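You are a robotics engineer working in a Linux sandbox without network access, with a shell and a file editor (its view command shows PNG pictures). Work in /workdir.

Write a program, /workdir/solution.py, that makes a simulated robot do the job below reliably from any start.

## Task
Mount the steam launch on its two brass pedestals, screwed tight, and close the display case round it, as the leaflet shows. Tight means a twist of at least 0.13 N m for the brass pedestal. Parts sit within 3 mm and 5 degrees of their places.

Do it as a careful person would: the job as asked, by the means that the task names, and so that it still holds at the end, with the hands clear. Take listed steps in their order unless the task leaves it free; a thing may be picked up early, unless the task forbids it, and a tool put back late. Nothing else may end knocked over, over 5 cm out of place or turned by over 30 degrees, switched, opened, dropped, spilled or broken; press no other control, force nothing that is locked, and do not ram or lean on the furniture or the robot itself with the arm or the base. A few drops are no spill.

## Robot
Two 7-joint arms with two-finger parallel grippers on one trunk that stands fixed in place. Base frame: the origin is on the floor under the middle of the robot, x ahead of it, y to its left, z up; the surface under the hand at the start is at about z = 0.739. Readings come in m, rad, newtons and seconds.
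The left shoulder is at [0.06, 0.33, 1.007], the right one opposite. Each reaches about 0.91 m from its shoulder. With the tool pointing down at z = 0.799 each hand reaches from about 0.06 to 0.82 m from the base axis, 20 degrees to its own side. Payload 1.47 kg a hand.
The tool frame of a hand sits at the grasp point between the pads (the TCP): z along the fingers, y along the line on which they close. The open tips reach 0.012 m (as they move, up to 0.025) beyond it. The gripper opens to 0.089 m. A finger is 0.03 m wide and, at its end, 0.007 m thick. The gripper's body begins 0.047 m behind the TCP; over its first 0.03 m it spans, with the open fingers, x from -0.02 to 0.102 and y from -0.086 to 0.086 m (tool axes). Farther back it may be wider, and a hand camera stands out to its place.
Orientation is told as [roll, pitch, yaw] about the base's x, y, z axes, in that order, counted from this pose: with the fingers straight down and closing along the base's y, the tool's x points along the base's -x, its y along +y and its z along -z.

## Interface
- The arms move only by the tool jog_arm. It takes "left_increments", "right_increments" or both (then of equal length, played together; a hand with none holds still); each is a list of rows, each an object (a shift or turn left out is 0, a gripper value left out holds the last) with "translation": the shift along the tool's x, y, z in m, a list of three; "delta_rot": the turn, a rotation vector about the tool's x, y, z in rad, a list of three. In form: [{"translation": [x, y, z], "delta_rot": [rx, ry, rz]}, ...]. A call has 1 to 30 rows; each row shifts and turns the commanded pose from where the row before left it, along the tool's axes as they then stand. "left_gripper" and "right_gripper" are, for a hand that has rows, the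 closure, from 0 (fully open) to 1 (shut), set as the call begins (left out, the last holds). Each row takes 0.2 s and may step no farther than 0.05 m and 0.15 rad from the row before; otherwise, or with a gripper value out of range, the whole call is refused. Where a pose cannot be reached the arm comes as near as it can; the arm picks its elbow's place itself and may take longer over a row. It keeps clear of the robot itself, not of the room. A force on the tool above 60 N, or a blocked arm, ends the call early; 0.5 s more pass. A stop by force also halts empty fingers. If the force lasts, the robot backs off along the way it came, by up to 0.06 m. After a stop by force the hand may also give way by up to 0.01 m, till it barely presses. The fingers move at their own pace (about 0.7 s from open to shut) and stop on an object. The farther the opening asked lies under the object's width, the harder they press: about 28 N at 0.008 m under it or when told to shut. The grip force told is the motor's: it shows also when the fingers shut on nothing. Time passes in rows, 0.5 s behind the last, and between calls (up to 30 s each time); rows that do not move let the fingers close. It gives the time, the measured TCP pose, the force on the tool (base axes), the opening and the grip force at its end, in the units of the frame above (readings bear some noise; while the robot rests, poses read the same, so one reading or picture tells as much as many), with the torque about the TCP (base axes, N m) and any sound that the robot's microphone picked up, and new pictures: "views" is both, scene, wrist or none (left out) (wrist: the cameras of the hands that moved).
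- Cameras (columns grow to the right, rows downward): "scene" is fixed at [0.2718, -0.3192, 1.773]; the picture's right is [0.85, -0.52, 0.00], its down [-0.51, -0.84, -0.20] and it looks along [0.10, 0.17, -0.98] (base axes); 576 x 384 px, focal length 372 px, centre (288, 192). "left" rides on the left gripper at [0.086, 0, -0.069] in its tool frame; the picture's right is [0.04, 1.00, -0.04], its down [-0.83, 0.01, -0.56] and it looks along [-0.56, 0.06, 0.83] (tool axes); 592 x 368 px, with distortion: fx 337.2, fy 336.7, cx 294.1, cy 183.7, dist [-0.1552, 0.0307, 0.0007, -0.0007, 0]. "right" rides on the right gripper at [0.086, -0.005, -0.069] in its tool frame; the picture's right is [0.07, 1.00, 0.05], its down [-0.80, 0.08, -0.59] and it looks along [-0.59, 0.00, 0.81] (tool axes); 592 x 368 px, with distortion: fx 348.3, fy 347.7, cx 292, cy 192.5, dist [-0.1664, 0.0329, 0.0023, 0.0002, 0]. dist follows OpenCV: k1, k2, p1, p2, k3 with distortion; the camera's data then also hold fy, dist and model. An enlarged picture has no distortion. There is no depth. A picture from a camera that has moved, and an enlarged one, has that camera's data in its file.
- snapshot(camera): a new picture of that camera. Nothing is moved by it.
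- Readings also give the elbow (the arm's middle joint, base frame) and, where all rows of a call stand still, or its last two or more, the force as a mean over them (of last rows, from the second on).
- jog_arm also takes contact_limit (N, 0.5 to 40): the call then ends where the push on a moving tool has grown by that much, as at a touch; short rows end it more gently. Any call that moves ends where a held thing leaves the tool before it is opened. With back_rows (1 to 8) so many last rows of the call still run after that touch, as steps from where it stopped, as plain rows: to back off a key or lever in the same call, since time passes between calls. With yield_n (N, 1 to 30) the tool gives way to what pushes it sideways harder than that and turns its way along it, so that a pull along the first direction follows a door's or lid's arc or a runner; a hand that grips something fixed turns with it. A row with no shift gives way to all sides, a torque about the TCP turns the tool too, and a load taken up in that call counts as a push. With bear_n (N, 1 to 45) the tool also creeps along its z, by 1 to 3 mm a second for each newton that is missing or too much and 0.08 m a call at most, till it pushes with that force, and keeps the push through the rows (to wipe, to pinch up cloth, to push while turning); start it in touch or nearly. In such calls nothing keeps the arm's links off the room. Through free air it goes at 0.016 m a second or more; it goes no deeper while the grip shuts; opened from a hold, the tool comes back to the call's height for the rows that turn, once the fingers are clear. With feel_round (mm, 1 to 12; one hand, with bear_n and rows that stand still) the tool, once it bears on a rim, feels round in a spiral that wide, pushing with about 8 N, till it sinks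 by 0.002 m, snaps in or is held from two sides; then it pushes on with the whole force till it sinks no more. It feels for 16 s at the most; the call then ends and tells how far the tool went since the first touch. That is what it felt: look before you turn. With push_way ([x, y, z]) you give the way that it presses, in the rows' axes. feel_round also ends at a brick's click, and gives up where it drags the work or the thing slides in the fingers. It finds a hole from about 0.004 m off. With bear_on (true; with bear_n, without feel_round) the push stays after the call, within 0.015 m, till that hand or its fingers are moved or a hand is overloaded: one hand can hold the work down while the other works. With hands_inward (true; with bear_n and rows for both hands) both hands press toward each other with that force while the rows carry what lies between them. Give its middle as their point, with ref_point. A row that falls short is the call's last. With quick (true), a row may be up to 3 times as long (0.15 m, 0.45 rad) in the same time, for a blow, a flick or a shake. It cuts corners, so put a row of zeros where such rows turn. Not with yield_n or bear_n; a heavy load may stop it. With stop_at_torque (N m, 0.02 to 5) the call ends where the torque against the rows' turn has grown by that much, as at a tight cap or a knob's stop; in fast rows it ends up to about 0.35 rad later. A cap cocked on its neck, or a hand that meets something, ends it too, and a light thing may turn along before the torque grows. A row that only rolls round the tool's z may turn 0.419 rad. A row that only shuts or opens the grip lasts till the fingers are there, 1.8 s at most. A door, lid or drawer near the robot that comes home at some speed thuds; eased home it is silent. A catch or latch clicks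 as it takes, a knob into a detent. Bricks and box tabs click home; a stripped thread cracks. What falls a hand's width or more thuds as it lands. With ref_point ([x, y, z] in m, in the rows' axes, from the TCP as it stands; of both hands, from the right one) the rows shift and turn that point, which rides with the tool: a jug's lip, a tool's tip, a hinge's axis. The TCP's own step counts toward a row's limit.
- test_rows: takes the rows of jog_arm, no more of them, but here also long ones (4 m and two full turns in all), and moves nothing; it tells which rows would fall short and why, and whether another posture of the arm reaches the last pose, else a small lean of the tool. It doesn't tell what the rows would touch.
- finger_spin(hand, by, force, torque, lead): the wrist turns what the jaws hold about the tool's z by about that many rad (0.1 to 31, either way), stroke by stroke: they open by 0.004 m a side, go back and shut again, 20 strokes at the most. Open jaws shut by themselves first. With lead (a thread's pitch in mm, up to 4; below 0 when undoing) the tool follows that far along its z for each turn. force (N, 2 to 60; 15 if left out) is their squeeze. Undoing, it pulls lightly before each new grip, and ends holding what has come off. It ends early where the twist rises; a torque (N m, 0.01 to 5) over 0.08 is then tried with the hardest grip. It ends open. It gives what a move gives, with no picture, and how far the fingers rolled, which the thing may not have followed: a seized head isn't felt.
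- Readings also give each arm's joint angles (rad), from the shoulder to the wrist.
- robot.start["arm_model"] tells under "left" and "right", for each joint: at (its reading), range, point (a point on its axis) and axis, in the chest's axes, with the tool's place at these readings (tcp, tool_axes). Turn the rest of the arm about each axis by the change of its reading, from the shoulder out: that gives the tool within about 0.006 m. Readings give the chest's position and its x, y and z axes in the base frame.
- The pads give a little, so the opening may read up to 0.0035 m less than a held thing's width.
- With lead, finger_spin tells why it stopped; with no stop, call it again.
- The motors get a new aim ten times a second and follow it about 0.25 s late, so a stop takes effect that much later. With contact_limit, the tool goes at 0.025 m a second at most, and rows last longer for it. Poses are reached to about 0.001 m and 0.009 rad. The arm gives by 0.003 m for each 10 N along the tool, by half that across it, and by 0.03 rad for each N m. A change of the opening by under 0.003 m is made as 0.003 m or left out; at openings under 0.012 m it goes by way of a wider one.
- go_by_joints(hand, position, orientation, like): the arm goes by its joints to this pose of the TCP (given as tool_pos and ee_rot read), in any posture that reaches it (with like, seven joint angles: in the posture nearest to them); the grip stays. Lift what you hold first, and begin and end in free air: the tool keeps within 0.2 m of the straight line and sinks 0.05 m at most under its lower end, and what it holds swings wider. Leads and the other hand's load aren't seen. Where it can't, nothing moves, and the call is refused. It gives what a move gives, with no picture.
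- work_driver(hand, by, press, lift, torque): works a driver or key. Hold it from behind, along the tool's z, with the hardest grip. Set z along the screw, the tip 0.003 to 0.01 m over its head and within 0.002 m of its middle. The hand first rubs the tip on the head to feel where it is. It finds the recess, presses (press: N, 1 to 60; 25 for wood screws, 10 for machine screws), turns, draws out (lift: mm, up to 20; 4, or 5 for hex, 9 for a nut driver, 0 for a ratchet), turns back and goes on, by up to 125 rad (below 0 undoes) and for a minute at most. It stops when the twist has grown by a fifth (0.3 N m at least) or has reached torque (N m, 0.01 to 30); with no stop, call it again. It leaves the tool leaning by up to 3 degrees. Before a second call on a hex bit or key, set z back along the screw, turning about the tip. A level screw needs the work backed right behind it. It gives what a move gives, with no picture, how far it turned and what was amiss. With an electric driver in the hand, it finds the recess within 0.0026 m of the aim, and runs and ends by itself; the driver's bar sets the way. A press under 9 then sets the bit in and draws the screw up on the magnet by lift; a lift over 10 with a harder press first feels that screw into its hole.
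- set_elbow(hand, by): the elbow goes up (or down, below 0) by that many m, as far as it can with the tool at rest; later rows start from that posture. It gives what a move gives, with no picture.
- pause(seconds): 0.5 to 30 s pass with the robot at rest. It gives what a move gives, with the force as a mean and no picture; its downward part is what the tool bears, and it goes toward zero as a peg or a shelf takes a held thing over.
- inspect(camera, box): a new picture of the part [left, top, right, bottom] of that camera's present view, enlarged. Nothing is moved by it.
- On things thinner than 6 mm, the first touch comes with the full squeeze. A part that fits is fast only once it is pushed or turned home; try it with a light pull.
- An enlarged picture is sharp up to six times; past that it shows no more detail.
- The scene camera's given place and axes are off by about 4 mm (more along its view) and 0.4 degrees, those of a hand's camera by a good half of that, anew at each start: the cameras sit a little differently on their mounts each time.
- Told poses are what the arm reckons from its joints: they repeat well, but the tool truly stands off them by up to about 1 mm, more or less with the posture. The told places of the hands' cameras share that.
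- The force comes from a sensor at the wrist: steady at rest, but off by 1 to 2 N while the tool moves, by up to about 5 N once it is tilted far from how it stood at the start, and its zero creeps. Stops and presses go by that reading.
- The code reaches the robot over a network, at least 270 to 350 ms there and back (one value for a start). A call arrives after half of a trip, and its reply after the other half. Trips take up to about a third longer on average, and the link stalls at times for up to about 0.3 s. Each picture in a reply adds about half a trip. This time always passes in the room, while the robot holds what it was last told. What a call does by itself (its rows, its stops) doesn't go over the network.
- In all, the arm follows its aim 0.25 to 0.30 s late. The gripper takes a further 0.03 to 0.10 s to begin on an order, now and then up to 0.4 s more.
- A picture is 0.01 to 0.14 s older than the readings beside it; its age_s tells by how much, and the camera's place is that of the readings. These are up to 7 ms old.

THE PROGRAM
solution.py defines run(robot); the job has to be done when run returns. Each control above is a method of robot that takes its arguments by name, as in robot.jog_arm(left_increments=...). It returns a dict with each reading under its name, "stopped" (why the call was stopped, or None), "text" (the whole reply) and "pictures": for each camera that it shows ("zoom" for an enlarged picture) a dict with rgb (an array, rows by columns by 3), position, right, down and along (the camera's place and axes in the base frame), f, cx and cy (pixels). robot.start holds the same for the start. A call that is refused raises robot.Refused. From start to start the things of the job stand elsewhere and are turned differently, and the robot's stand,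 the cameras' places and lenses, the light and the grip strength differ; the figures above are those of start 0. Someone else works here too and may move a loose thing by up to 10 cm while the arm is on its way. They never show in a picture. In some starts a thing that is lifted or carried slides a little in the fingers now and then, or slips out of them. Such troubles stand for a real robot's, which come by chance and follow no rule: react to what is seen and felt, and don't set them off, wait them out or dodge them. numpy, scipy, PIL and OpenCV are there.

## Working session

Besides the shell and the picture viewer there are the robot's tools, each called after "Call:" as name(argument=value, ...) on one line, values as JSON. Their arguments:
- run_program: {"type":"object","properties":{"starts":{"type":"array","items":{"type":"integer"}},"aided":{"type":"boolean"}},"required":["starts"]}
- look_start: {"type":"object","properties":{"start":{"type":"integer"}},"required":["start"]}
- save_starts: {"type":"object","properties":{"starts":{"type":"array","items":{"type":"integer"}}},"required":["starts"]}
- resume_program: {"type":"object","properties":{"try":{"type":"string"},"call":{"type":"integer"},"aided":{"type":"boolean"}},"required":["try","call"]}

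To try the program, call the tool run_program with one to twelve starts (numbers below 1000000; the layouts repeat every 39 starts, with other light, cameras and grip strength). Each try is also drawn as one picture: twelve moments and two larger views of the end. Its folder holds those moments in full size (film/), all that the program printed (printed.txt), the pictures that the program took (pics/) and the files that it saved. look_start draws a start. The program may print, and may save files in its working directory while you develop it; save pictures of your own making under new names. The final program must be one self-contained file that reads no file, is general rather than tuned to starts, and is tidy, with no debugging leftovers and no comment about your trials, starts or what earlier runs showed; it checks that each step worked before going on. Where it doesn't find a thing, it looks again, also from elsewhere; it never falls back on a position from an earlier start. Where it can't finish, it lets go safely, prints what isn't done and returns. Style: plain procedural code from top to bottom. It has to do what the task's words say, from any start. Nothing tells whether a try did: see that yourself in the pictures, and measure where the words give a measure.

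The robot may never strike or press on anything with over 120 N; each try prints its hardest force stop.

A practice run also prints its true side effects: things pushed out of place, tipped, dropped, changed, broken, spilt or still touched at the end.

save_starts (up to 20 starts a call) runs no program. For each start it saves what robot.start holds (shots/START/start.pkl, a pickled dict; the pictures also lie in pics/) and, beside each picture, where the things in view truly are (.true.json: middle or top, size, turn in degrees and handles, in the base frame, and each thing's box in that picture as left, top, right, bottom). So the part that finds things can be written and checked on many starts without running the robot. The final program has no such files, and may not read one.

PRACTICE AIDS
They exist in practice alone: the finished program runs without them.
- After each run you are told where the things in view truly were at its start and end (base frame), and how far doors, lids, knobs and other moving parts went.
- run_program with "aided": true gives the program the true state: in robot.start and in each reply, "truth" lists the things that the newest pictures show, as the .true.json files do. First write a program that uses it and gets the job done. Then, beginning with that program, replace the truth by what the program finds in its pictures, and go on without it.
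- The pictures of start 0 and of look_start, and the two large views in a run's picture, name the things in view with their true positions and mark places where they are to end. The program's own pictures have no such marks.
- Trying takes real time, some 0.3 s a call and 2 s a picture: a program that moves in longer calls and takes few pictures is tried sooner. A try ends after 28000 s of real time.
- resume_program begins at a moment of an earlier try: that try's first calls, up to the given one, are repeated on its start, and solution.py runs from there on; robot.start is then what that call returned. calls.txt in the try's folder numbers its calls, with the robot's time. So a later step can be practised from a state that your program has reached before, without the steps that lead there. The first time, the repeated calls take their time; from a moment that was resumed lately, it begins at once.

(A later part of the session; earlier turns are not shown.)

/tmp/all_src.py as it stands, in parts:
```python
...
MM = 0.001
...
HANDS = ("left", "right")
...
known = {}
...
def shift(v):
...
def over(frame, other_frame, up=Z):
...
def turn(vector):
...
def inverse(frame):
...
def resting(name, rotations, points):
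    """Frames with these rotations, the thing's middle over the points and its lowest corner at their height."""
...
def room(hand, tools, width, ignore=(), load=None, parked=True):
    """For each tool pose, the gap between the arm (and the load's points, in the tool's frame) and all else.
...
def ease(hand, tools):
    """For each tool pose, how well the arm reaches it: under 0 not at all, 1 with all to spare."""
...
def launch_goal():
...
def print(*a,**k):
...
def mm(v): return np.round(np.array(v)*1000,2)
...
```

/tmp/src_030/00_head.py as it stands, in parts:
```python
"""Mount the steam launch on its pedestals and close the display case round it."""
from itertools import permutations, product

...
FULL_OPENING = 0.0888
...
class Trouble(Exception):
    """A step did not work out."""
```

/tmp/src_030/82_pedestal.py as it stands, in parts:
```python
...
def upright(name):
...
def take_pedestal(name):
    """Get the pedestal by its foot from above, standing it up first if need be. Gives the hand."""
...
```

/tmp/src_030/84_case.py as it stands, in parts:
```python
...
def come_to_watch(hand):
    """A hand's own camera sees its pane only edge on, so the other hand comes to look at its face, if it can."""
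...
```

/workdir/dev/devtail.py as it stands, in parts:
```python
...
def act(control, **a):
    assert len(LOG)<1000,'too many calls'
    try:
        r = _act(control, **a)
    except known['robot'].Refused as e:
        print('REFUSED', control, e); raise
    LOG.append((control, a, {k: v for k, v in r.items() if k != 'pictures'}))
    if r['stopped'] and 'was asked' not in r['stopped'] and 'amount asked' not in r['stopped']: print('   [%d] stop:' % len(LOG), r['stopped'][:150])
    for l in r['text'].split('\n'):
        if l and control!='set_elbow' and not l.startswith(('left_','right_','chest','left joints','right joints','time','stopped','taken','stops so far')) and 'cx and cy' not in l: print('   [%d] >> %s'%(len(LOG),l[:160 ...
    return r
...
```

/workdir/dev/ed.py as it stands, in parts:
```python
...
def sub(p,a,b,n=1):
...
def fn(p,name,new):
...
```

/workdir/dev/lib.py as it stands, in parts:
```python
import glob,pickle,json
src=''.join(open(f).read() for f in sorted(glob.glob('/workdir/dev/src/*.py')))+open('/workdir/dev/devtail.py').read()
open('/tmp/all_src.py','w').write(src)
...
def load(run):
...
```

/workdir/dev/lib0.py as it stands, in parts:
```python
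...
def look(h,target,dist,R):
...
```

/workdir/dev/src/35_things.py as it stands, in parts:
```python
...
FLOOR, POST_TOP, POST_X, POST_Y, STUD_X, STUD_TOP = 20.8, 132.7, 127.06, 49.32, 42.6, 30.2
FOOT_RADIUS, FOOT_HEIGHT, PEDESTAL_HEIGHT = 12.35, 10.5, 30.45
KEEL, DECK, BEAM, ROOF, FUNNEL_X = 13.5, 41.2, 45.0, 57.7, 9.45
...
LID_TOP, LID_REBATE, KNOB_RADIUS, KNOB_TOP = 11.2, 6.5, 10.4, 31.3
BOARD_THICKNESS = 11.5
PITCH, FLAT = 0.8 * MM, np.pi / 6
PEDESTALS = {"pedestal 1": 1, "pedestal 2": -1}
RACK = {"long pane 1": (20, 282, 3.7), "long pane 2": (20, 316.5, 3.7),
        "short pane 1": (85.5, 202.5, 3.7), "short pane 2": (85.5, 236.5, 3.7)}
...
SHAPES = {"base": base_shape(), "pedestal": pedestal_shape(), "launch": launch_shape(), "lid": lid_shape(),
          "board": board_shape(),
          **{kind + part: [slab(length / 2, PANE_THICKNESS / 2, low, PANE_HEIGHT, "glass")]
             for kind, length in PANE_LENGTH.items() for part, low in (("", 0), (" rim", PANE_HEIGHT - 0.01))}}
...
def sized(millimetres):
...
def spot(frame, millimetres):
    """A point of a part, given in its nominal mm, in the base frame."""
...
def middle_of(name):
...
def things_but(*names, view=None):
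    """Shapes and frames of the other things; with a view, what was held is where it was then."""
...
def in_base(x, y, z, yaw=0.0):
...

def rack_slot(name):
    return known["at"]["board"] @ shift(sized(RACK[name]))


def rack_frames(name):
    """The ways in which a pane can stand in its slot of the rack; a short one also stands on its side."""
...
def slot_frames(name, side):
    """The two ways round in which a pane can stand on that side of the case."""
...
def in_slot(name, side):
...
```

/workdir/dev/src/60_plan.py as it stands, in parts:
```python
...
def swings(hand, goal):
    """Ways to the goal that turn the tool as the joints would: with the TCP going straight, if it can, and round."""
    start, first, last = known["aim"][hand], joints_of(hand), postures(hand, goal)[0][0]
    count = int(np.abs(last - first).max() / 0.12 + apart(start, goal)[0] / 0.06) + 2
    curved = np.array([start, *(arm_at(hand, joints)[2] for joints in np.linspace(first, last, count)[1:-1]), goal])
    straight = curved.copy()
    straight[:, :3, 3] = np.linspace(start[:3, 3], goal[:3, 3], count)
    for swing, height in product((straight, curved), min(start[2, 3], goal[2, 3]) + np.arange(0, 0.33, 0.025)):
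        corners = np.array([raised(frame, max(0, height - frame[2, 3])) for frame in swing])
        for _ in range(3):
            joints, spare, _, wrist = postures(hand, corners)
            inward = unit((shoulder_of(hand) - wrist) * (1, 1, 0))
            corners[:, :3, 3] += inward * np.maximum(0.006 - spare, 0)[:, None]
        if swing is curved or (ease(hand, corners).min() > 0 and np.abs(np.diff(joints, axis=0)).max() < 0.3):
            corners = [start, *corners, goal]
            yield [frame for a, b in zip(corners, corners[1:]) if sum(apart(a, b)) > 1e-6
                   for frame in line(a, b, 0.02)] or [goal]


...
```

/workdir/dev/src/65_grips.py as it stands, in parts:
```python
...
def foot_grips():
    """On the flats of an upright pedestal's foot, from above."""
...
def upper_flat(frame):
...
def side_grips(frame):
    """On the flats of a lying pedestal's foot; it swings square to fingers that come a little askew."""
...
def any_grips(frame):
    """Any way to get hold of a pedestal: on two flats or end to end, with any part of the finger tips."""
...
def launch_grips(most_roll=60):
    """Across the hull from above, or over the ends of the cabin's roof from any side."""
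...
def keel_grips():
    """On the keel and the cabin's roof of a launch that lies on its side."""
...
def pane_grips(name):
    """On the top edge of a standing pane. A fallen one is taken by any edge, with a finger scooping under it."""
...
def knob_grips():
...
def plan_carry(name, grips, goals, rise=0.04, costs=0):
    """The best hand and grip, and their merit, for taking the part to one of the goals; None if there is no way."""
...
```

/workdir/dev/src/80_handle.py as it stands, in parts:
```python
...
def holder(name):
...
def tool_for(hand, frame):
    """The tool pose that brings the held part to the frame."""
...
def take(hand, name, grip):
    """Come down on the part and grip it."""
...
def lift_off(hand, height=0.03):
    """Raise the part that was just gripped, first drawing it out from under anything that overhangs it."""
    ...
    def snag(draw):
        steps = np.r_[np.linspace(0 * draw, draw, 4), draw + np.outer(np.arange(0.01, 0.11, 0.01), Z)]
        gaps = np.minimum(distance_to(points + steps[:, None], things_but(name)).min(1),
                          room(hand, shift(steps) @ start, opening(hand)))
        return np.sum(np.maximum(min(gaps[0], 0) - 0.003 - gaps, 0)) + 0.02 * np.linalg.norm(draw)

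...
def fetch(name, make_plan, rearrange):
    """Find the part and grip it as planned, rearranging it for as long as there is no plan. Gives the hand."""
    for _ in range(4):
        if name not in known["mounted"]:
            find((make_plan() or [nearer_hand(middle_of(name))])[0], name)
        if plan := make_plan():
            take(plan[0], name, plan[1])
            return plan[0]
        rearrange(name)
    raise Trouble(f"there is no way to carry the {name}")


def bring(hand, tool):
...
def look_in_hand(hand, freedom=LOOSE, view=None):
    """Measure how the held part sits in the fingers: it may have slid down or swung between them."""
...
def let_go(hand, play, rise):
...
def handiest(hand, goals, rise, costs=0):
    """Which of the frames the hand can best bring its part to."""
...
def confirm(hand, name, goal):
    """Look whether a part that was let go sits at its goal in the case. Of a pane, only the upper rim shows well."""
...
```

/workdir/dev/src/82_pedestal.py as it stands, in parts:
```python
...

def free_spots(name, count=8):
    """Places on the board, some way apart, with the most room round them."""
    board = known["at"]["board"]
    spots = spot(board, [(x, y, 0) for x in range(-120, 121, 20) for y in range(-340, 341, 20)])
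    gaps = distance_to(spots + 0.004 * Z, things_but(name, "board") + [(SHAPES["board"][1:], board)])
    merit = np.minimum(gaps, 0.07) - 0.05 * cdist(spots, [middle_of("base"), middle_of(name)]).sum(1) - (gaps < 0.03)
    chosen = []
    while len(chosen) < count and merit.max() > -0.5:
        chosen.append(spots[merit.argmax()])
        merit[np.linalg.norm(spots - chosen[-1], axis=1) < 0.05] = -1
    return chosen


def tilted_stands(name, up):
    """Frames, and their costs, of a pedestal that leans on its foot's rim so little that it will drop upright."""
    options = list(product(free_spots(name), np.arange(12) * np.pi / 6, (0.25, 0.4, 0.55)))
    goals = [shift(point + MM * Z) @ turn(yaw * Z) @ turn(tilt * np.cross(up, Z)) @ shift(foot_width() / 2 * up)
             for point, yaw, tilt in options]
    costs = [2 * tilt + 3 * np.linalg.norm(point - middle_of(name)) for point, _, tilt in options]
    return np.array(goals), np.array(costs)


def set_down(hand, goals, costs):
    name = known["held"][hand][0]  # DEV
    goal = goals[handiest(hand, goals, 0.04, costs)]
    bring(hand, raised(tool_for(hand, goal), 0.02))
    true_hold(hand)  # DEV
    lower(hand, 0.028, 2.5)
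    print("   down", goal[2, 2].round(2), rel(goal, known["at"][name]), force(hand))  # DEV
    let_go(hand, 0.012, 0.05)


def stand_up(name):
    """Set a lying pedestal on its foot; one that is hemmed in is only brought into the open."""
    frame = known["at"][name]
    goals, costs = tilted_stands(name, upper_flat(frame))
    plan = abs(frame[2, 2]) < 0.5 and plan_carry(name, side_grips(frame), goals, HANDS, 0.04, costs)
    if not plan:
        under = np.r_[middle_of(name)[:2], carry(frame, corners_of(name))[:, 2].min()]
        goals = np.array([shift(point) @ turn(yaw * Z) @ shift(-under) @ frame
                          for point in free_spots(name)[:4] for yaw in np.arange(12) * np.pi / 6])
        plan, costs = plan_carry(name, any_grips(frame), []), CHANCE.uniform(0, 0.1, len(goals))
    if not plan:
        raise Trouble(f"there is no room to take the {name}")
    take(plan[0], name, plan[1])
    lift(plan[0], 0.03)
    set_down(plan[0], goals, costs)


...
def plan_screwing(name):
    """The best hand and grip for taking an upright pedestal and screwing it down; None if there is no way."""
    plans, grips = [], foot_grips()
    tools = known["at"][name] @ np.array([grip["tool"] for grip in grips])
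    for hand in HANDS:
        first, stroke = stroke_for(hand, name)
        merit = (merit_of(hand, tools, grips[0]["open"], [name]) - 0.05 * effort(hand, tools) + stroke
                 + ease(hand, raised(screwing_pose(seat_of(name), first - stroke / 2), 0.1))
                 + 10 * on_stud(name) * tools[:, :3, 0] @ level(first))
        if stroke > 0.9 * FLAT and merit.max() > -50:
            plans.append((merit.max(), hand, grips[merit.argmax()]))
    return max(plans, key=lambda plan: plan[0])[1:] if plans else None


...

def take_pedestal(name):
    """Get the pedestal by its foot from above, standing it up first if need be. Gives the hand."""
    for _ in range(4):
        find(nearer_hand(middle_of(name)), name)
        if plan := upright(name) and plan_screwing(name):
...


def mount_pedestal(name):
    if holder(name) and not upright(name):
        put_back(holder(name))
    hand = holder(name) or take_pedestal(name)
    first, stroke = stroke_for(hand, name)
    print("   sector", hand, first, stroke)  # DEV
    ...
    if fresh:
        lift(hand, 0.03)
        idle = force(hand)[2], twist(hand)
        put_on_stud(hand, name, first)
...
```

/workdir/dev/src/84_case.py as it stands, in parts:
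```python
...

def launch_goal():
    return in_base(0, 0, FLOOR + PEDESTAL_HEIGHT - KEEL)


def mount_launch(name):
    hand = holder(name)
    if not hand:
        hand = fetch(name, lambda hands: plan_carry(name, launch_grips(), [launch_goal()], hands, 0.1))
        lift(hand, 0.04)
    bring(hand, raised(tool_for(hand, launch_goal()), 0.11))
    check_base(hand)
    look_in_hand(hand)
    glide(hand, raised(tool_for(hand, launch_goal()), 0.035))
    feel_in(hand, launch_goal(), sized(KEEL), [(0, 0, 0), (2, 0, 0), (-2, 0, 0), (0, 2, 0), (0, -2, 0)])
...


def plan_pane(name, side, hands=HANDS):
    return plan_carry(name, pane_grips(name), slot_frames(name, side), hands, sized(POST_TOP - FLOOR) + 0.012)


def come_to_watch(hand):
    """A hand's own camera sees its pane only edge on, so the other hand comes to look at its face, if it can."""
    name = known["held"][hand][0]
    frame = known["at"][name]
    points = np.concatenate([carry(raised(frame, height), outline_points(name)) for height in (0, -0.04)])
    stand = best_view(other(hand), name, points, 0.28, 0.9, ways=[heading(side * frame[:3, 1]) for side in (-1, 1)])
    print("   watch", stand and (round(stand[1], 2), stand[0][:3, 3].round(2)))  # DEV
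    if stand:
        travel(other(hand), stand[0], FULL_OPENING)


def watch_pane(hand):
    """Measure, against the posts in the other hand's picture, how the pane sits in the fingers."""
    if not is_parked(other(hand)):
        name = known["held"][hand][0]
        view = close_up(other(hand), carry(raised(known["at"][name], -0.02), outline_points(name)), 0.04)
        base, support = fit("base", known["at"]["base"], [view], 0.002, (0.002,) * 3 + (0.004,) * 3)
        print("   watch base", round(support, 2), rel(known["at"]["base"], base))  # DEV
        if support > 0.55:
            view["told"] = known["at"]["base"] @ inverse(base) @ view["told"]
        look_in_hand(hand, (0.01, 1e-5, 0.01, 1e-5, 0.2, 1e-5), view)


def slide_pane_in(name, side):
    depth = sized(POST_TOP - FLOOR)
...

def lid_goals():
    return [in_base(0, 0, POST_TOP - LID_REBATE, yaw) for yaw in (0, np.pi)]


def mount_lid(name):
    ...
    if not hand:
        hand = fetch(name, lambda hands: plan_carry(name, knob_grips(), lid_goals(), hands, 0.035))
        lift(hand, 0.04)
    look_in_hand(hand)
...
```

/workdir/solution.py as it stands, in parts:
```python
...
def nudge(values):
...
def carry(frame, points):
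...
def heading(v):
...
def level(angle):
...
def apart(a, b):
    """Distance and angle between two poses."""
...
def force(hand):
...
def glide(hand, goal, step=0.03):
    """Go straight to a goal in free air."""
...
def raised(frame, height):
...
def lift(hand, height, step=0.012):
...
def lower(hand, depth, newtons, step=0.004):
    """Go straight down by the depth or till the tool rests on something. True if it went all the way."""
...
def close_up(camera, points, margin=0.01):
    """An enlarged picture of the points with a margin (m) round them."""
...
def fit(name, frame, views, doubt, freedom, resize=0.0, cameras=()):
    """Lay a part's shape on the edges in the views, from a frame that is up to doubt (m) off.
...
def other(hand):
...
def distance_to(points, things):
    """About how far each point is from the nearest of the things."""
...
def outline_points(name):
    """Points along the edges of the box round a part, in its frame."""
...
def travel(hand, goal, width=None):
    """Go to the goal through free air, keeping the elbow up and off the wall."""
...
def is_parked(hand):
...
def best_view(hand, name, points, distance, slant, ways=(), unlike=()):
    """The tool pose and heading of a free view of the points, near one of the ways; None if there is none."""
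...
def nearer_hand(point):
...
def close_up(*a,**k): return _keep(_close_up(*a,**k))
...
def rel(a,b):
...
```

```bash
cd /workdir/dev && grep -n "^def " src/80_handle.py src/65_grips.py && ./r <<'E'
D=pickle.load(open('drops.pkl','rb'))
s,n=[k for k in D if str(k[0])=='0' and 'short' in k[1]][0]
load('029_start0');known['at']=D[s,n];known['held']={};known['parked']={};known['at']['launch']=launch_goal()
B=known['at']['board']
for x,y,yaw in ((140,130,0),(140,130,.8),(-140,170,.4)):
    F=known['at'][n]=B@shift((x*MM,y*MM,.0015))@turn(yaw*Z)@turn(np.pi/2*X)@shift(-.055*Z)
    G=pane_grips(n);T=F@np.array([g['tool'] for g in G]);W=np.array([g['open'] for g in G])
    for h in HANDS:
        R=np.zeros(len(G))
        for w in np.unique(W): R[W==w]=room(h,T[W==w],w,[n])
        E=ease(h,T);R[E<0]=-1
        i=R.argmax();print(x,y,yaw,h,mm(R[i]),G[i]['cost'],mm(G[i]['wedge']),(inverse(B)@T[i])[:3,2].round(2));why(h,T[i],W[i],[n])
E
```

```text
src/80_handle.py:5:def holder(name):
src/80_handle.py:9:def tool_for(hand, frame):
src/80_handle.py:14:def bottom_of(name, frame):
src/80_handle.py:18:def take(hand, name, grip):
src/80_handle.py:47:def lift_off(hand, height=0.03):
src/80_handle.py:67:def fetch(name, make_plan, rearrange):
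src/80_handle.py:79:def bring(hand, tool):
src/80_handle.py:84:def look_in_hand(hand, freedom=LOOSE, view=None):
src/80_handle.py:105:def check_base(hand):
src/80_handle.py:114:def let_go(hand, play, rise):
src/80_handle.py:121:def handiest(hand, goals, rise, costs=0):
src/80_handle.py:127:def confirm(hand, name, goal):
src/80_handle.py:144:def height_over(name, goal):
src/65_grips.py:3:def tips_at(point, along, across, width):
src/65_grips.py:8:def both_ways(point, along, across, width, play, cost):
src/65_grips.py:14:def foot_width():
src/65_grips.py:18:def foot_grips():
src/65_grips.py:24:def upper_flat(frame):
src/65_grips.py:28:def side_grips(frame):
src/65_grips.py:39:def any_grips(frame):
src/65_grips.py:53:def launch_grips(most_roll=60):
src/65_grips.py:69:def keel_grips():
src/65_grips.py:79:def edge_grips(point, outward, lean, depth, cost):
src/65_grips.py:86:def pane_grips(name):
src/65_grips.py:106:def knob_grips():
src/65_grips.py:116:def way_out(frame, grip):
src/65_grips.py:123:def merit_of(hand, tools, width, ignore=(), rise=0.04, ups=Z):
src/65_grips.py:138:def plan_carry(name, grips, goals, rise=0.04, costs=0):
140 130 0 left -9.16 4.2514385526980885 14.8 [ 0.39  0.7  -0.59]
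   board -6.58 [  9.   -19.94   5.08]
   base -4.4 [   0.   -0. -247.]
   launch -5.49 [ 95.1    0.25 -80.8 ]
   sur0 -1.08 [ 11.5  -17.44  21.58]
   sur1 -9.16 [-11.5  -17.44  21.58]
140 130 0 right -10.5 3.7361012915338496 27.6 [-0.39  0.57 -0.72]
   board -9.52 [-10.5  -24.44  13.2 ]
   launch -4.39 [ 95.27  -5.57 -81.31]
   sur0 -3.57 [-11.5  -23.44  20.7 ]
   sur1 -10.5 [ -46.    0. -108.]
140 130 0.8 left -8.43 4.967212402644962 19.6 [ 0.12  0.68 -0.72]
   board -8.43 [ -5.75 -19.44  21.36]
   sur0 -0.33 [-11.5  -19.44  21.36]
140 130 0.8 right -8.43 4.967212402644962 19.6 [ 0.12  0.68 -0.72]
   board -8.43 [ -5.75 -19.44  21.36]
   launch 2.62 [ 95.27  -5.57 -81.31]
   sur0 -0.33 [-11.5  -19.44  21.36]
-140 170 0.4 left 1.76 4.567212402644961 15.6 [ 0.57  0.24 -0.78]
   board 2.22 [11.5  17.44 21.58]
   sur0 1.76 [-11.5   17.44  21.58]
-140 170 0.4 right 1.76 4.567212402644961 15.6 [ 0.57  0.24 -0.78]
   board 2.22 [11.5  17.44 21.58]
   sur0 1.76 [-11.5   17.44  21.58]
```

```bash
cd /workdir/dev && python3 - <<'E'
from ed import *
P='src/82_pedestal.py';H='src/80_handle.py';C='src/84_case.py'
for f in ('free_spots','tilted_stands','set_down','take_pedestal'): fn(P,f,'')
for f in ('feel_in','come_to_watch','watch_pane'): fn(C,f,'')
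fn(H,'height_over','''
def height_over(name, goal):
    return over(known["at"][name], goal)


def feel_in(hand, goal, depth, offsets, look=look_in_hand):
    """Lower the held part from just over the depth above its goal till it enters, trying each offset (mm, mm, rad)."""
    name = known["held"][hand][0]
    for x, y, yaw in offsets:
        if look:
            look(hand)
        mouth = raised(goal @ nudge((x * MM, y * MM, 0, 0, 0, yaw)), depth)
        glide(hand, raised(tool_for(hand, mouth), 0.005), 0.01)
        print("   over", rel(mouth, known["at"][name]))  # DEV
        lower(hand, 0.015, 4)
        print("   feel", (x, y, yaw), rel(raised(goal, depth), known["at"][name]), force(hand), known["reading"][hand + "_wrist_torque"])  # DEV
        if height_over(name, mouth) < -min(0.007, 0.6 * depth):
            return
        glide(hand, raised(known["aim"][hand], 0.009))
    raise Trouble(f"the {name} does not go in")
''')
sub(H,'def check_base(hand):','''def come_to_watch(hand):
    """A hand's own camera sees its pane only edge on, so the other hand comes to look at its face, if it can."""
    name = known["held"][hand][0]
    frame = known["at"][name]
    points = np.concatenate([carry(raised(frame, height), outline_points(name)) for height in (0, -0.04)])
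    stand = best_view(other(hand), name, points, 0.28, 0.9, ways=[heading(side * frame[:3, 1]) for side in (-1, 1)])
    print("   watch", stand and (round(stand[1], 2), stand[0][:3, 3].round(2)))  # DEV
    if stand:
        travel(other(hand), stand[0], FULL_OPENING)


def watch_pane(hand):
    """Measure, against the posts in the other hand's picture, how the pane sits in the fingers."""
    if not is_parked(other(hand)):
        name = known["held"][hand][0]
        view = close_up(other(hand), carry(raised(known["at"][name], -0.02), outline_points(name)), 0.04)
        base, support = fit("base", known["at"]["base"], [view], 0.002, (0.002,) * 3 + (0.004,) * 3)
        print("   watch base", round(support, 2), rel(known["at"]["base"], base))  # DEV
        if support > 0.55:
            view["told"] = known["at"]["base"] @ inverse(base) @ view["told"]
        look_in_hand(hand, (0.01, 1e-5, 0.01, 1e-5, 0.2, 1e-5), view)


def check_base(hand):''')
open('src/81_relay.py','w').write('''

# ---------------------------------------------------------------- putting parts aside

def open_places(name, attitudes, prices=(0, 0)):
    """Frames in which the part would rest free on the board in one of the attitudes, and their costs."""
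    board, places, costs = known["at"]["board"], [], []
    obstacles = things_but(name, "board") + [(SHAPES["board"][1:], board)]
    spots = spot(board, [(x, y, 1) for x in range(-120, 121, 20) for y in range(-320, 321, 20)])
    gaps = distance_to(spots + 0.003 * Z, obstacles)
    brink = np.maximum(0, -0.04 - carry(inverse(board), spots)[:, 0])
    merit = np.minimum(gaps, 0.07) - 0.05 * cdist(spots, [middle_of("base"), middle_of(name)]).sum(1) - 0.3 * brink
    for _ in range(9):
        best = merit.argmax()
        merit[np.linalg.norm(spots - spots[best], axis=1) < 0.05] = -1
        for (attitude, price), yaw in product(zip(attitudes, prices), np.arange(12) * np.pi / 6):
            frame = resting(name, (turn(yaw * Z) @ attitude)[None, :3, :3], spots[[best]])[0]
            if distance_to(carry(frame, outline_points(name)), obstacles).min() > 0.012:
                places.append(frame)
                costs.append(price + 3 * np.linalg.norm(spots[best] - middle_of(name)) + 12 * brink[best])
    return np.array(places), np.array(costs)


def set_down(hand, goals, costs=0):
    """Set the held part down in the handiest of the frames; for a pane, these are in the rack."""
    name = known["held"][hand][0]
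    goal = goals[handiest(hand, goals, 0.04, costs)]
    bring(hand, raised(tool_for(hand, goal), 0.02 if name in PEDESTALS else 0.04))
    if name in RACK:
        with suppress(Trouble):
            come_to_watch(hand)
            watch_pane(hand)
        feel_in(hand, goal, sized(RACK_DEPTH), [(0, y, 0) for y in (0, 1.3, -1.3, 2.6, -2.6)], None)
    lower(hand, height_over(name, goal) + 0.008, 2.5)
    print("   down", goal[2, 2].round(2), rel(goal, known["at"][name]), force(hand))  # DEV
    let_go(hand, 0.012, 0.05)


def put_back(hand):
    name = known["held"][hand][0]
    set_down(hand, rack_frames(name) if name in RACK else [known["taken"][name]])


def relay(name, grips, goals, costs=0):
    """Take the part to one of the frames. False if there is no way."""
    if plan := len(goals) and plan_carry(name, grips, goals, costs=costs):
        take(plan[0], name, plan[1])
        lift_off(plan[0])
        set_down(plan[0], goals, costs)
    return bool(plan)


def stand_up(name):
    """Lean a lying pedestal on its foot's rim so that it drops upright; failing that, lay it in the open."""
    frame = known["at"][name]
    leaning = [turn(tilt * np.cross(upper_flat(frame), Z)) for tilt in (0.25, 0.4, 0.55)]
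    if abs(frame[2, 2]) < 0.5 and relay(name, side_grips(frame), *open_places(name, leaning, (0.5, 0.8, 1.1))):
        return True
    toppling = [turn(2.4 * level(way)) for way in (0, 4 * FLAT)]
    return relay(name, any_grips(frame), *open_places(name, toppling if frame[2, 2] < -0.7 else [frame]))


def lay_out_launch(name):
    """Lay the launch on its side where it can be taken to its pedestals."""
    frame = known["at"][name]
    places, costs = open_places(name, [turn(np.copysign(1.1, frame[2, 1]) * X)])
    for i, known["at"][name] in enumerate(places):
        costs[i] -= (plan_launch(name) or (0, 0, -20))[2]
    known["at"][name] = frame
    return relay(name, launch_grips(100) + keel_grips(), places, costs)


def rack_pane(name):
    return relay(name, pane_grips(name), rack_frames(name))
''')
fn(P,'stand_up','')
sub(H,'''        rearrange(name)
''','''        if not rearrange(name):
            break
''')
sub('src/00_head.py','from itertools','from contextlib import suppress\nfrom itertools')
sub('src/35_things.py','BOARD_THICKNESS = 11.5','BOARD_THICKNESS, RACK_DEPTH = 11.5, 10.3')
sub(P,'''    plans, grips = [], foot_grips()
''','''    if not upright(name):
        return None
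    plans, grips = [], foot_grips()
''')
sub(P,'''    if holder(name) and not upright(name):
        put_back(holder(name))
    hand = holder(name) or take_pedestal(name)
''','''    if holder(name) and known["held"][holder(name)][1][2, 2] > -0.95:
        put_back(holder(name))
    hand = holder(name) or fetch(name, plan_screwing, stand_up)
''')
sub(P,'''        lift(hand, 0.03)
        idle''','''        lift_off(hand)
        idle''')
sub(H,'make_plan()','make_plan(name)',0)
fn(C,'launch_goal','')
fn(C,'plan_pane','')
fn(C,'lid_goals','')
sub('src/35_things.py','def rack_slot(name):','''def launch_goal():
    return in_base(0, 0, FLOOR + PEDESTAL_HEIGHT - KEEL)


def lid_goals():
    return [in_base(0, 0, POST_TOP - LID_REBATE, yaw) for yaw in (0, np.pi)]


def rack_slot(name):''')
s=open('src/65_grips.py').read().rstrip('\n')+'''


def plan_launch(name):
    return plan_carry(name, launch_grips(), [launch_goal()], 0.1)


def plan_pane(name, side):
    return plan_carry(name, pane_grips(name), slot_frames(name, side), sized(POST_TOP - FLOOR) + 0.012)


def plan_lid(name):
    return plan_carry(name, knob_grips(), lid_goals(), 0.035)


'''
open('src/65_grips.py','w').write(s)
sub(C,'''lambda hands: plan_carry(name, launch_grips(), [launch_goal()], hands, 0.1))
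        lift(hand, 0.04)''','''plan_launch, lay_out_launch)
        lift_off(hand, 0.04)''')
sub(C,'''lambda hands: plan_carry(name, knob_grips(), lid_goals(), hands, 0.035))
        lift(hand, 0.04)''','''plan_lid, lambda lid: relay(lid, knob_grips(), *open_places(lid, [np.eye(4)])))
        lift_off(hand, 0.04)''')
sub(C,'''    if not hand:
        hand = fetch(name, lambda hands: plan_pane(name, side, hands))
        lift(hand, depth + 0.01 if height_over(name, known["at"]["base"]) > 0.016 else 0.03, 0.008)
''','''    if not hand:
        if in_slot(name, side):
            return confirm(nearer_hand(middle_of(name)), name, slot_frames(name, side)[0])
        hand = fetch(name, lambda pane: plan_pane(pane, side), rack_pane)
        in_grooves = known["at"][name][2, 2] > 0.99 and height_over(name, known["at"]["base"]) > 0.016
        lift_off(hand, max(0.03, in_grooves * (0.01 - height_over(name, in_base(0, 0, POST_TOP)))))
''')
E
cat src/84_case.py | head -80; ./res.sh none 8; python3 -m pyflakes ../solution.py 2>&1 | head
```

```text
# ---------------------------------------------------------------- the launch, the panes and the lid

def mount_launch(name):
    hand = holder(name)
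    if not hand:
        hand = fetch(name, plan_launch, lay_out_launch)
        lift_off(hand, 0.04)
    bring(hand, raised(tool_for(hand, launch_goal()), 0.11))
    check_base(hand)
    look_in_hand(hand)
    glide(hand, raised(tool_for(hand, launch_goal()), 0.035))
    feel_in(hand, launch_goal(), sized(KEEL), [(0, 0, 0), (2, 0, 0), (-2, 0, 0), (0, 2, 0), (0, -2, 0)])
    lower(hand, 0.015, 10)
    print("   push", rel(launch_goal(), known["at"][name]), force(hand))  # DEV
    let_go(hand, 0.012, 0.1)
    confirm(hand, name, launch_goal())


def slide_pane_in(name, side):
    depth = sized(POST_TOP - FLOOR)
    hand = holder(name)
    if not hand:
        if in_slot(name, side):
            return confirm(nearer_hand(middle_of(name)), name, slot_frames(name, side)[0])
        hand = fetch(name, lambda pane: plan_pane(pane, side), rack_pane)
        in_grooves = known["at"][name][2, 2] > 0.99 and height_over(name, known["at"]["base"]) > 0.016
        lift_off(hand, max(0.03, in_grooves * (0.01 - height_over(name, in_base(0, 0, POST_TOP)))))
    way = handiest(hand, slot_frames(name, side), depth + 0.012)
    above = raised(tool_for(hand, slot_frames(name, side)[way]), depth + 0.015)
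    inward = shift(-0.03 * side * known["at"]["base"][:3, int("long" in name)])
    bring(hand, inward @ above)
    check_base(hand)
    come_to_watch(hand)
    watch_pane(hand)
    goal = slot_frames(name, side)[way]
    above = raised(tool_for(hand, goal), depth + 0.015)
    if above[2, 3] > known["aim"][hand][2, 3]:
        glide(hand, inward @ above)
    glide(hand, above)
    skew = 1.6 / PANE_LENGTH[kind_of(name)]
    offsets = [(0, 0, 0), (0, 0.8, 0), (0, -0.8, 0), (0.9, 0, 0), (-0.9, 0, 0), (0, 0, skew), (0, 0, -skew)]
    feel_in(hand, goal, depth, offsets, watch_pane)
    park(other(hand))
    lower(hand, height_over(name, goal) + 0.008, 8, 0.005)
    print("   down", rel(goal, known["at"][name]), force(hand), known["reading"][hand + "_wrist_torque"])  # DEV
    if height_over(name, goal) > 0.025:
        lift(hand, depth + 0.015 - height_over(name, goal), 0.008)
        raise Trouble(f"the {name} sticks")
    let_go(hand, 0.012, 0.05)
    confirm(hand, name, goal)


def mount_pane(name):
    """Put a pane in the side that suits it and its twin; a side that is hard to reach is served from the other."""
    twin = next(pane for pane in RACK if pane != name and kind_of(pane) == kind_of(name))
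    if name not in known["side"]:
        merit = {(pane, side): (plan_pane(pane, side) or (0, 0, -9))[2] for pane in (name, twin) for side in (-1, 1)}
        side = max((-1, 1), key=lambda side: merit[name, side] + merit[twin, -side])
        if min(merit[name, side], merit[twin, -side]) < -2:
            side = min((-1, 1), key=lambda side: merit[name, side])
            known["via"].add(name)
        known["side"].update({name: side, twin: -side})
    if name in known["via"]:
        slide_pane_in(name, -known["side"][name])
        known["via"].remove(name)
    slide_pane_in(name, known["side"][name])


def mount_lid(name):
    hand = holder(name)
    if not hand:
        hand = fetch(name, plan_lid, lambda lid: relay(lid, knob_grips(), *open_places(lid, [np.eye(4)])))
        lift_off(hand, 0.04)
    look_in_hand(hand)
    way = handiest(hand, lid_goals(), 0.035)
    bring(hand, raised(tool_for(hand, lid_goals()[way]), 0.035))
    check_base(hand)
    goal = lid_goals()[way]
python3.13: No module named pyflakes
```

```bash
cd /workdir/dev && python3 - <<'E'
from ed import *
sub('src/81_relay.py','''    for i, known["at"][name] in enumerate(places):
''','''    for i, candidate in enumerate(places):
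        known["at"][name] = candidate
''')
sub('src/80_handle.py','distance_to(points + steps[:, None], things_but(name))','distance_to(points + steps[:, None], things_but(name, "board"))')
sub('src/60_plan.py','''    straight[:, :3, 3] = np.linspace(start[:3, 3], goal[:3, 3], count)
''','''    shares = np.linspace(0, 1, count)
    if known["held"].get(hand, [""])[0] in PEDESTALS:  # what can roll is brought off the table's edge before it is turned
        shares = np.minimum(np.arange(count) / (1 + apart(start, goal)[0] // 0.06), 1)
    straight[:, :3, 3] = start[:3, 3] + np.outer(shares, (goal - start)[:3, 3])
''')
sub('devtail.py',"'taken','stops so far'))","'taken','stops so far','hardest press'))")
E
cat > undef.py <<'E'
import ast,sys,builtins,symtable
src=open(sys.argv[1]).read()
top=symtable.symtable(src,'s','exec')
defined={s.get_name() for s in top.get_symbols() if s.is_assigned() or s.is_imported() or s.is_namespace()}
used=set()
def walk(t):
    for s in t.get_symbols():
        if s.is_global() and s.is_referenced():
            used.add(s.get_name())
            if s.get_name() not in defined and not hasattr(builtins,s.get_name()): print('undefined',s.get_name(),'in',t.get_name())
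        elif t.get_type()=='function' and s.is_local() and not s.is_referenced() and s.get_name()!='_' and not any(s.get_name() in c.get_identifiers() for c in t.get_children()) and not s.get_name().startswith('.'): print('unused local',s.get_name(),'in',t.get_name())
    for c in t.get_children(): walk(c)
walk(top)
print('unused',sorted(defined-used))
E
cat > final.sh <<'E'
#!/bin/bash
cd /workdir/dev; python3 - "${1:-/workdir/solution.py}" <<'P'
import glob,re,sys
s='\n\n\n'.join(open(f).read().strip('\n') for f in sorted(glob.glob('src/*.py')))
s='\n'.join(l for l in s.split('\n') if not l.endswith('# DEV'))+'\n'
open(sys.argv[1],'w').write(re.sub(r'\n{4,}','\n\n\n',s))
P
python3 undef.py ${1:-/workdir/solution.py}; awk 'length>120{print FILENAME":"NR" long "length}' ${1:-/workdir/solution.py}; wc -l ${1:-/workdir/solution.py}
E
chmod +x final.sh; ./final.sh /tmp/final.py; ./res.sh none 8; grep -n "hardest" ../runs/028_start4/log.txt | head -3
```

```text
unused local z in prism
unused local x in turned
unused local angles in turned
unused local r in turned
unused local z in turned
unused local gap in finger_corners
unused local tip in finger_corners
unused local side in finger_corners
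unused local post in base_shape
unused local i in base_shape
unused local j in base_shape
unused local names in things_but
unused local half in rack_frames
unused local height in rack_frames
unused local side in slot_frames
unused local shown in evidence
unused local image in edge_marks
unused local across in edge_marks
unused local shape in fit
unused local moved in offsets
unused local gap in hand_balls
unused local tip in hand_balls
unused local height in swings
unused local places in way_to
unused local side in park
unused local distance in best_view
unused local view in best_view
unused local play in both_ways
unused local cost in both_ways
unused local half in pane_grips
unused local height in pane_grips
unused local tilt in pane_grips
unused local key in genexpr
unused local end in calibrate
unused local support in find_panes
unused local doubt in measure
unused local frame in come_to_watch
unused local sink in spin
unused local middle in spin
unused ['run', 'skin_of']
/tmp/final.py:665 long 122
/tmp/final.py:1110 long 122
/tmp/final.py:1341 long 123
/tmp/final.py:1690 long 121
2167 /tmp/final.py
42:83    [83] >> hardest press of base, trunk or arm so far: 65 N
46:84    [84] >> hardest press of base, trunk or arm so far: 65 N
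49:85    [85] >> hardest press of base, trunk or arm so far: 65 N
```

```bash
cd /workdir/dev && sed -i '/unused local/d' undef.py
```

```text
(no output)
```

Call:
run_program(starts=[4,7,12,18], aided=true)

```text
start 4: the program ran to its end; ended at 1108 s after 510 calls; force stops 0; side effects: none; picture: runs/031_start4/film.png
truly, at the start (base frame, m): display case base middle [0.552, 0.135, 0.824], turned -99.0 degrees; model steam launch middle [0.363, 0.029, 0.795], turned -96.0 degrees; display case lid middle [0.597, -0.212, 0.771], turned 107.0 degrees; long pane middle [0.521, 0.453, 0.817], turned 1.0 degrees; short pane middle [0.592, 0.371, 0.817], turned 1.0 degrees; long pane middle [0.521, 0.418, 0.817], turned 1.0 degrees; short pane middle [0.593, 0.335, 0.817], turned 1.0 degrees; brass pedestal middle [0.35, 0.251, 0.767], turned -23.0 degrees; brass pedestal middle [0.462, -0.192, 0.767], turned -17.0 degrees; display case project board middle [0.509, 0.122, 0.76], turned -89.0 degrees
truly, at the end (base frame, m): display case base middle [0.553, 0.134, 0.824], turned -98.0 degrees; model steam launch middle [0.553, 0.134, 0.835], turned -98.0 degrees; display case lid middle [0.552, 0.134, 0.903], turned -98.0 degrees; long pane middle [0.603, 0.126, 0.835], turned -98.0 degrees; short pane middle [0.533, 0.003, 0.835], turned -8.0 degrees; long pane middle [0.501, 0.142, 0.835], turned -98.0 degrees; short pane middle [0.573, 0.265, 0.835], turned -8.0 degrees; brass pedestal middle [0.559, 0.178, 0.793], turned 132.0 degrees; brass pedestal middle [0.546, 0.09, 0.793], turned 55.0 degrees
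106    [106] >> heard: thud
106 Trouble: the pedestal 1 slipped out of the fingers
510 Done

start 7: the program ran to its end; ended at 1318 s after 627 calls; force stops 0; side effects: none; picture: runs/031_start7/film.png
truly, at the start (base frame, m): display case base middle [0.554, 0.054, 0.828], turned -91.0 degrees; model steam launch middle [0.372, 0.19, 0.799], turned 53.0 degrees; display case lid middle [0.398, -0.242, 0.775], turned 147.0 degrees; long pane middle [0.556, 0.36, 0.82], turned -9.0 degrees; short pane middle [0.61, 0.267, 0.82], turned -9.0 degrees; long pane middle [0.55, 0.326, 0.82], turned -9.0 degrees; short pane middle [0.605, 0.233, 0.82], turned -9.0 degrees; brass pedestal middle [0.321, -0.057, 0.771], turned 49.0 degrees; brass pedestal middle [0.406, -0.117, 0.771], turned 3.0 degrees; display case project board middle [0.485, 0.041, 0.764], turned -99.0 degrees; display case leaflet middle [0.791, -0.04, 0.88], turned -90.0 degrees
truly, at the end (base frame, m): display case base middle [0.554, 0.054, 0.828], turned -92.0 degrees; model steam launch middle [0.554, 0.054, 0.838], turned -92.0 degrees; display case lid middle [0.553, 0.054, 0.905], turned 88.0 degrees; long pane middle [0.605, 0.053, 0.838], turned -92.0 degrees; short pane middle [0.558, 0.185, 0.838], turned -2.0 degrees; long pane middle [0.503, 0.055, 0.838], turned -92.0 degrees; short pane middle [0.55, -0.077, 0.838], turned -2.0 degrees; brass pedestal middle [0.555, 0.098, 0.796], turned 48.0 degrees
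286 Trouble: the launch does not go in
320 Trouble: the launch does not go in
344 Trouble: the launch slipped out of the fingers
573 Trouble: the lid slipped out of the fingers
627 Done

start 12: the program ran to its end; ended at 1076 s after 474 calls; force stops 0; side effects: none; picture: runs/031_start12/film.png
truly, at the start (base frame, m): display case base middle [0.649, 0.063, 0.819], turned -94.0 degrees; model steam launch middle [0.524, 0.019, 0.773], turned 61.0 degrees; display case lid middle [0.485, -0.253, 0.767], turned -2.0 degrees; long pane middle [0.626, 0.384, 0.812], turned -5.0 degrees; short pane middle [0.686, 0.295, 0.812], turned -5.0 degrees; long pane middle [0.623, 0.349, 0.812], turned -5.0 degrees; short pane middle [0.683, 0.261, 0.812], turned -5.0 degrees; brass pedestal middle [0.389, -0.014, 0.751], turned 87.0 degrees; brass pedestal middle [0.479, -0.099, 0.763], turned 93.0 degrees; display case project board middle [0.576, 0.061, 0.756], turned -95.0 degrees
truly, at the end (base frame, m): display case base middle [0.657, 0.061, 0.819], turned -94.0 degrees; model steam launch middle [0.657, 0.061, 0.829], turned -94.0 degrees; display case lid middle [0.657, 0.061, 0.897], turned 86.0 degrees; long pane middle [0.607, 0.064, 0.829], turned -94.0 degrees; short pane middle [0.648, -0.07, 0.829], turned -4.0 degrees; long pane middle [0.708, 0.057, 0.829], turned 86.0 degrees; short pane middle [0.667, 0.191, 0.829], turned -4.0 degrees; brass pedestal middle [0.66, 0.105, 0.788], turned -85.0 degrees
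409    [409] >> the right forearm leant on something, up to 63 N
409 Trouble: the right hand was stopped on its way
474 Done

start 18: the program ran to its end; ended at 1506 s after 642 calls; force stops 0; side effects: none; picture: runs/031_start18/film.png
truly, at the start (base frame, m): display case base middle [0.566, -0.107, 0.824], turned 72.0 degrees; model steam launch middle [0.399, 0.119, 0.795], turned -143.0 degrees; display case lid middle [0.422, -0.398, 0.771], turned -80.0 degrees; long pane middle [0.587, 0.26, 0.817], turned -13.0 degrees; short pane middle [0.635, 0.163, 0.817], turned -13.0 degrees; long pane middle [0.579, 0.225, 0.817], turned -13.0 degrees; short pane middle [0.627, 0.13, 0.817], turned -13.0 degrees; brass pedestal middle [0.341, -0.103, 0.768], turned -68.0 degrees; brass pedestal middle [0.437, -0.177, 0.768], turned 42.0 degrees; display case project board middle [0.494, -0.055, 0.76], turned -103.0 degrees
truly, at the end (base frame, m): display case base middle [0.579, -0.022, 0.824], turned 78.0 degrees; model steam launch middle [0.579, -0.022, 0.834], turned 78.0 degrees; display case lid middle [0.579, -0.022, 0.902], turned 78.0 degrees; long pane middle [0.529, -0.011, 0.834], turned -102.0 degrees; short pane middle [0.606, 0.107, 0.834], turned -12.0 degrees; long pane middle [0.629, -0.033, 0.834], turned -102.0 degrees; short pane middle [0.552, -0.15, 0.834], turned 168.0 degrees; brass pedestal middle [0.57, -0.065, 0.793], turned -7.0 degrees; brass pedestal middle [0.588, 0.021, 0.793], turned 60.0 degrees
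71 Trouble: the pedestal 1 has moved
113 Trouble: the fingers did not get hold of the pedestal 2
340 Trouble: the launch does not go in
392    [392] >> the right forearm leant on something, up to 49 N
392 Trouble: the right hand was stopped on its way
393    [393] >> the right forearm leant on something, up to 11 N
423    [423] >> the right forearm leant on something, up to 10 N
437    [437] >> the right forearm leant on something, up to 70 N
437 Trouble: the right hand was stopped on its way
493 Trouble: the long pane 1 sticks
497 Trouble: the long pane 1 does not sit in the fingers as it should
499 Trouble: the long pane 1 slipped out of the fingers
552 Trouble: the base has moved
642 Done
```

```bash
cd /workdir/dev && ./lg 031_start7 245 385 "plan" | head -70
```

```text
246 glance launch 0.84 [-0.08 -0.26 -0.04] mm [-0. -0. -0.] mrad err [0.2 0.3 -0.8]
249 grip launch right 45.6 46.44 0 [0.02 -0.33 -0.13] mm [-2.8 -1. -2.3] mrad [-0.5 0.8 0.4]
254 glance base 0.95 [-4.1 -0.01 -0. ] mm [-0. 0. -2.1] mrad err [0.4 4.7 -0.5]
255 in hand launch 0.81 [0.01 -0.04 -1.01] mm [1.3 1.4 0.5] mrad err [-0.2 -0.3 -1.2]
257 in hand launch 0.83 [-0.23 0.45 1.01] mm [5.4 -0.2 -0.6] mrad err [-0.2 -0.3 -1.3]
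258 over [-0.64 -0.49 4.64] mm [0.7 7.2 -4.7] mrad
261 feel (0, 0, 0) [-0.41 0.37 -0.36] mm [1.7 6.2 -4.7] mrad [-1.8 0.2 4.5] [-0.08, -0.04, 0.01]
263 in hand launch 0.82 [-0.14 0.05 -0.42] mm [-0.5 -5.5 1.9] mrad err [0.4 0. -0.8]
264 over [-0.4 0.29 5.72] mm [1.2 1.6 -2.8] mrad
267 feel (2, 0, 0) [2.49 0.52 -2.58] mm [1.2 1.6 -1.8] mrad [-1.4 -1.5 3.8] [-0.09, 0.01, 0.05]
269 in hand launch 0.82 [0.18 0.08 0.63] mm [-0.2 -1.6 0.8] mrad err [0.1 0.2 -0.7]
270 over [-0.07 0.34 5.16] mm [-0.9 -2.9 -2. ] mrad
273 feel (-2, 0, 0) [-1.95 -0.16 -0.04] mm [-0.9 -2.9 -2. ] mrad [-1.9 -0.5 4.4] [-0.05, -0.09, 0.04]
275 in hand launch 0.83 [0.01 -0.15 -0.36] mm [-1.1 3.2 0.3] mrad err [0. -0.4 -0.9]
276 over [-0.36 -0.14 5.51] mm [-2.1 -0.8 8.3] mrad
279 feel (0, 2, 0) [-0.3 1.76 -0.49] mm [-2.1 -1.8 8.3] mrad [-1.2 -0.4 4.6] [-0.06, -0.01, 0.03]
281 in hand launch 0.82 [-0.1 0.14 -0.15] mm [2. -0.4 -0.4] mrad err [0.1 -0.3 -1.1]
282 over [-0.18 -0.23 5.16] mm [-0.1 -2.1 -2.1] mrad
285 feel (0, -2, 0) [-0.29 -1.93 -0.64] mm [-0.1 -2.1 -2.1] mrad [-1.6 -0.4 4.5] [-0.07, -0.08, 0.03]
286 Trouble: the launch does not go in
288 glance base 0.93 [-0.77 0.08 -0. ] mm [-0. 0. 0.7] mrad err [0.5 5.5 -0.5]
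289 in hand launch 0.79 [0.12 -0.66 -0.39] mm [-5.4 2. 1.1] mrad err [0.2 -0.4 -0.4]
291 in hand launch 0.81 [0.08 0.42 0.8 ] mm [2.4 -1.8 -0.2] mrad err [-0.1 0.3 -0.6]
292 over [-0.04 0.31 4.87] mm [-0.1 -1. 7.1] mrad
295 feel (0, 0, 0) [-0.33 -0.09 -0.23] mm [-0.1 -1. 7.1] mrad [-1.8 0.1 4.1] [-0.14, -0.09, 0.02]
297 in hand launch 0.83 [0.48 0.03 -0.51] mm [0.7 -7.7 -1.4] mrad err [0.1 0.1 -1.6]
298 over [-0.58 0. 4.83] mm [-4.3 -0.6 -3.2] mrad
301 feel (2, 0, 0) [2.03 0.11 -0.65] mm [-4.3 -4.6 -3.2] mrad [-1.2 0.5 4.5] [-0.22, -0.04, 0.01]
303 in hand launch 0.82 [-0.22 -0.08 0.35] mm [0.3 4.9 1. ] mrad err [0.2 -0.6 -0.8]
304 over [-0.35 -0.08 5.38] mm [-4. 3.3 -2.2] mrad
307 feel (-2, 0, 0) [-2.14 -0.08 -0.31] mm [-4. 1.3 -2.2] mrad [-1.4 -0.1 4.5] [-0.12, -0.05, 0.03]
309 in hand launch 0.8 [0.23 -0.43 -0.41] mm [-0.7 -7.6 0.2] mrad err [0.1 -0.5 -1.2]
310 over [0.31 -0.05 5.06] mm [2.3 -0.3 6.9] mrad
313 feel (0, 2, 0) [-0.18 1.94 -1.03] mm [2.3 -2.3 6.9] mrad [-1.4 0.1 4.1] [-0.16, -0.05, 0.04]
315 in hand launch 0.81 [-0.31 0.66 0.41] mm [1.5 1.7 0.1] mrad err [-0.2 0.3 -0.9]
316 over [0.03 -0. 4.67] mm [5.8 1.4 -2.1] mrad
319 feel (0, -2, 0) [-0.38 -1.62 -0.53] mm [3.8 3.4 -2. ] mrad [-1.6 -0.6 4.3] [-0.03, -0.05, 0.02]
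320 Trouble: the launch does not go in
325 down 1.0 [-0.21 0.09 0.61] mm [3. 2.4 -1.4] mrad [-0.5 0.1 2.5]
333 measure launch right 0.94 err [0.1 -0.4 -0.3] 0.564
339 glance launch 0.95 [0.1 0.15 -0.07] mm [-0. 0. 0.] mrad err [0. -0.3 -0.2]
342 grip launch right 50.7 50.57 0 [-0.44 -0.2 0.28] mm [1.9 0.8 -2.4] mrad [-0.6 0.8 0.8]
344 [344] stop: stopped in row 1 (right hand): the held thing left the tool
344 Trouble: the launch slipped out of the fingers
365 hunt launch 0.31 [-151. 161. -0.] 0.55
365 hunt launch 0.21 [-122. 145. -6.] 0.98
365 hunt launch 0.31 [-150. 166. -4.] 0.56
365 hunt launch 0.1 [-114. 157. 58.] 0.87
365 rough launch 0.92 err [0.1 -0.3 -2.3]
370 measure launch left 0.94 err [0.5 -0.1 0. ] 0.572
380 measure launch right 0.94 err [0.2 -0.6 -0.5] 0.574
```

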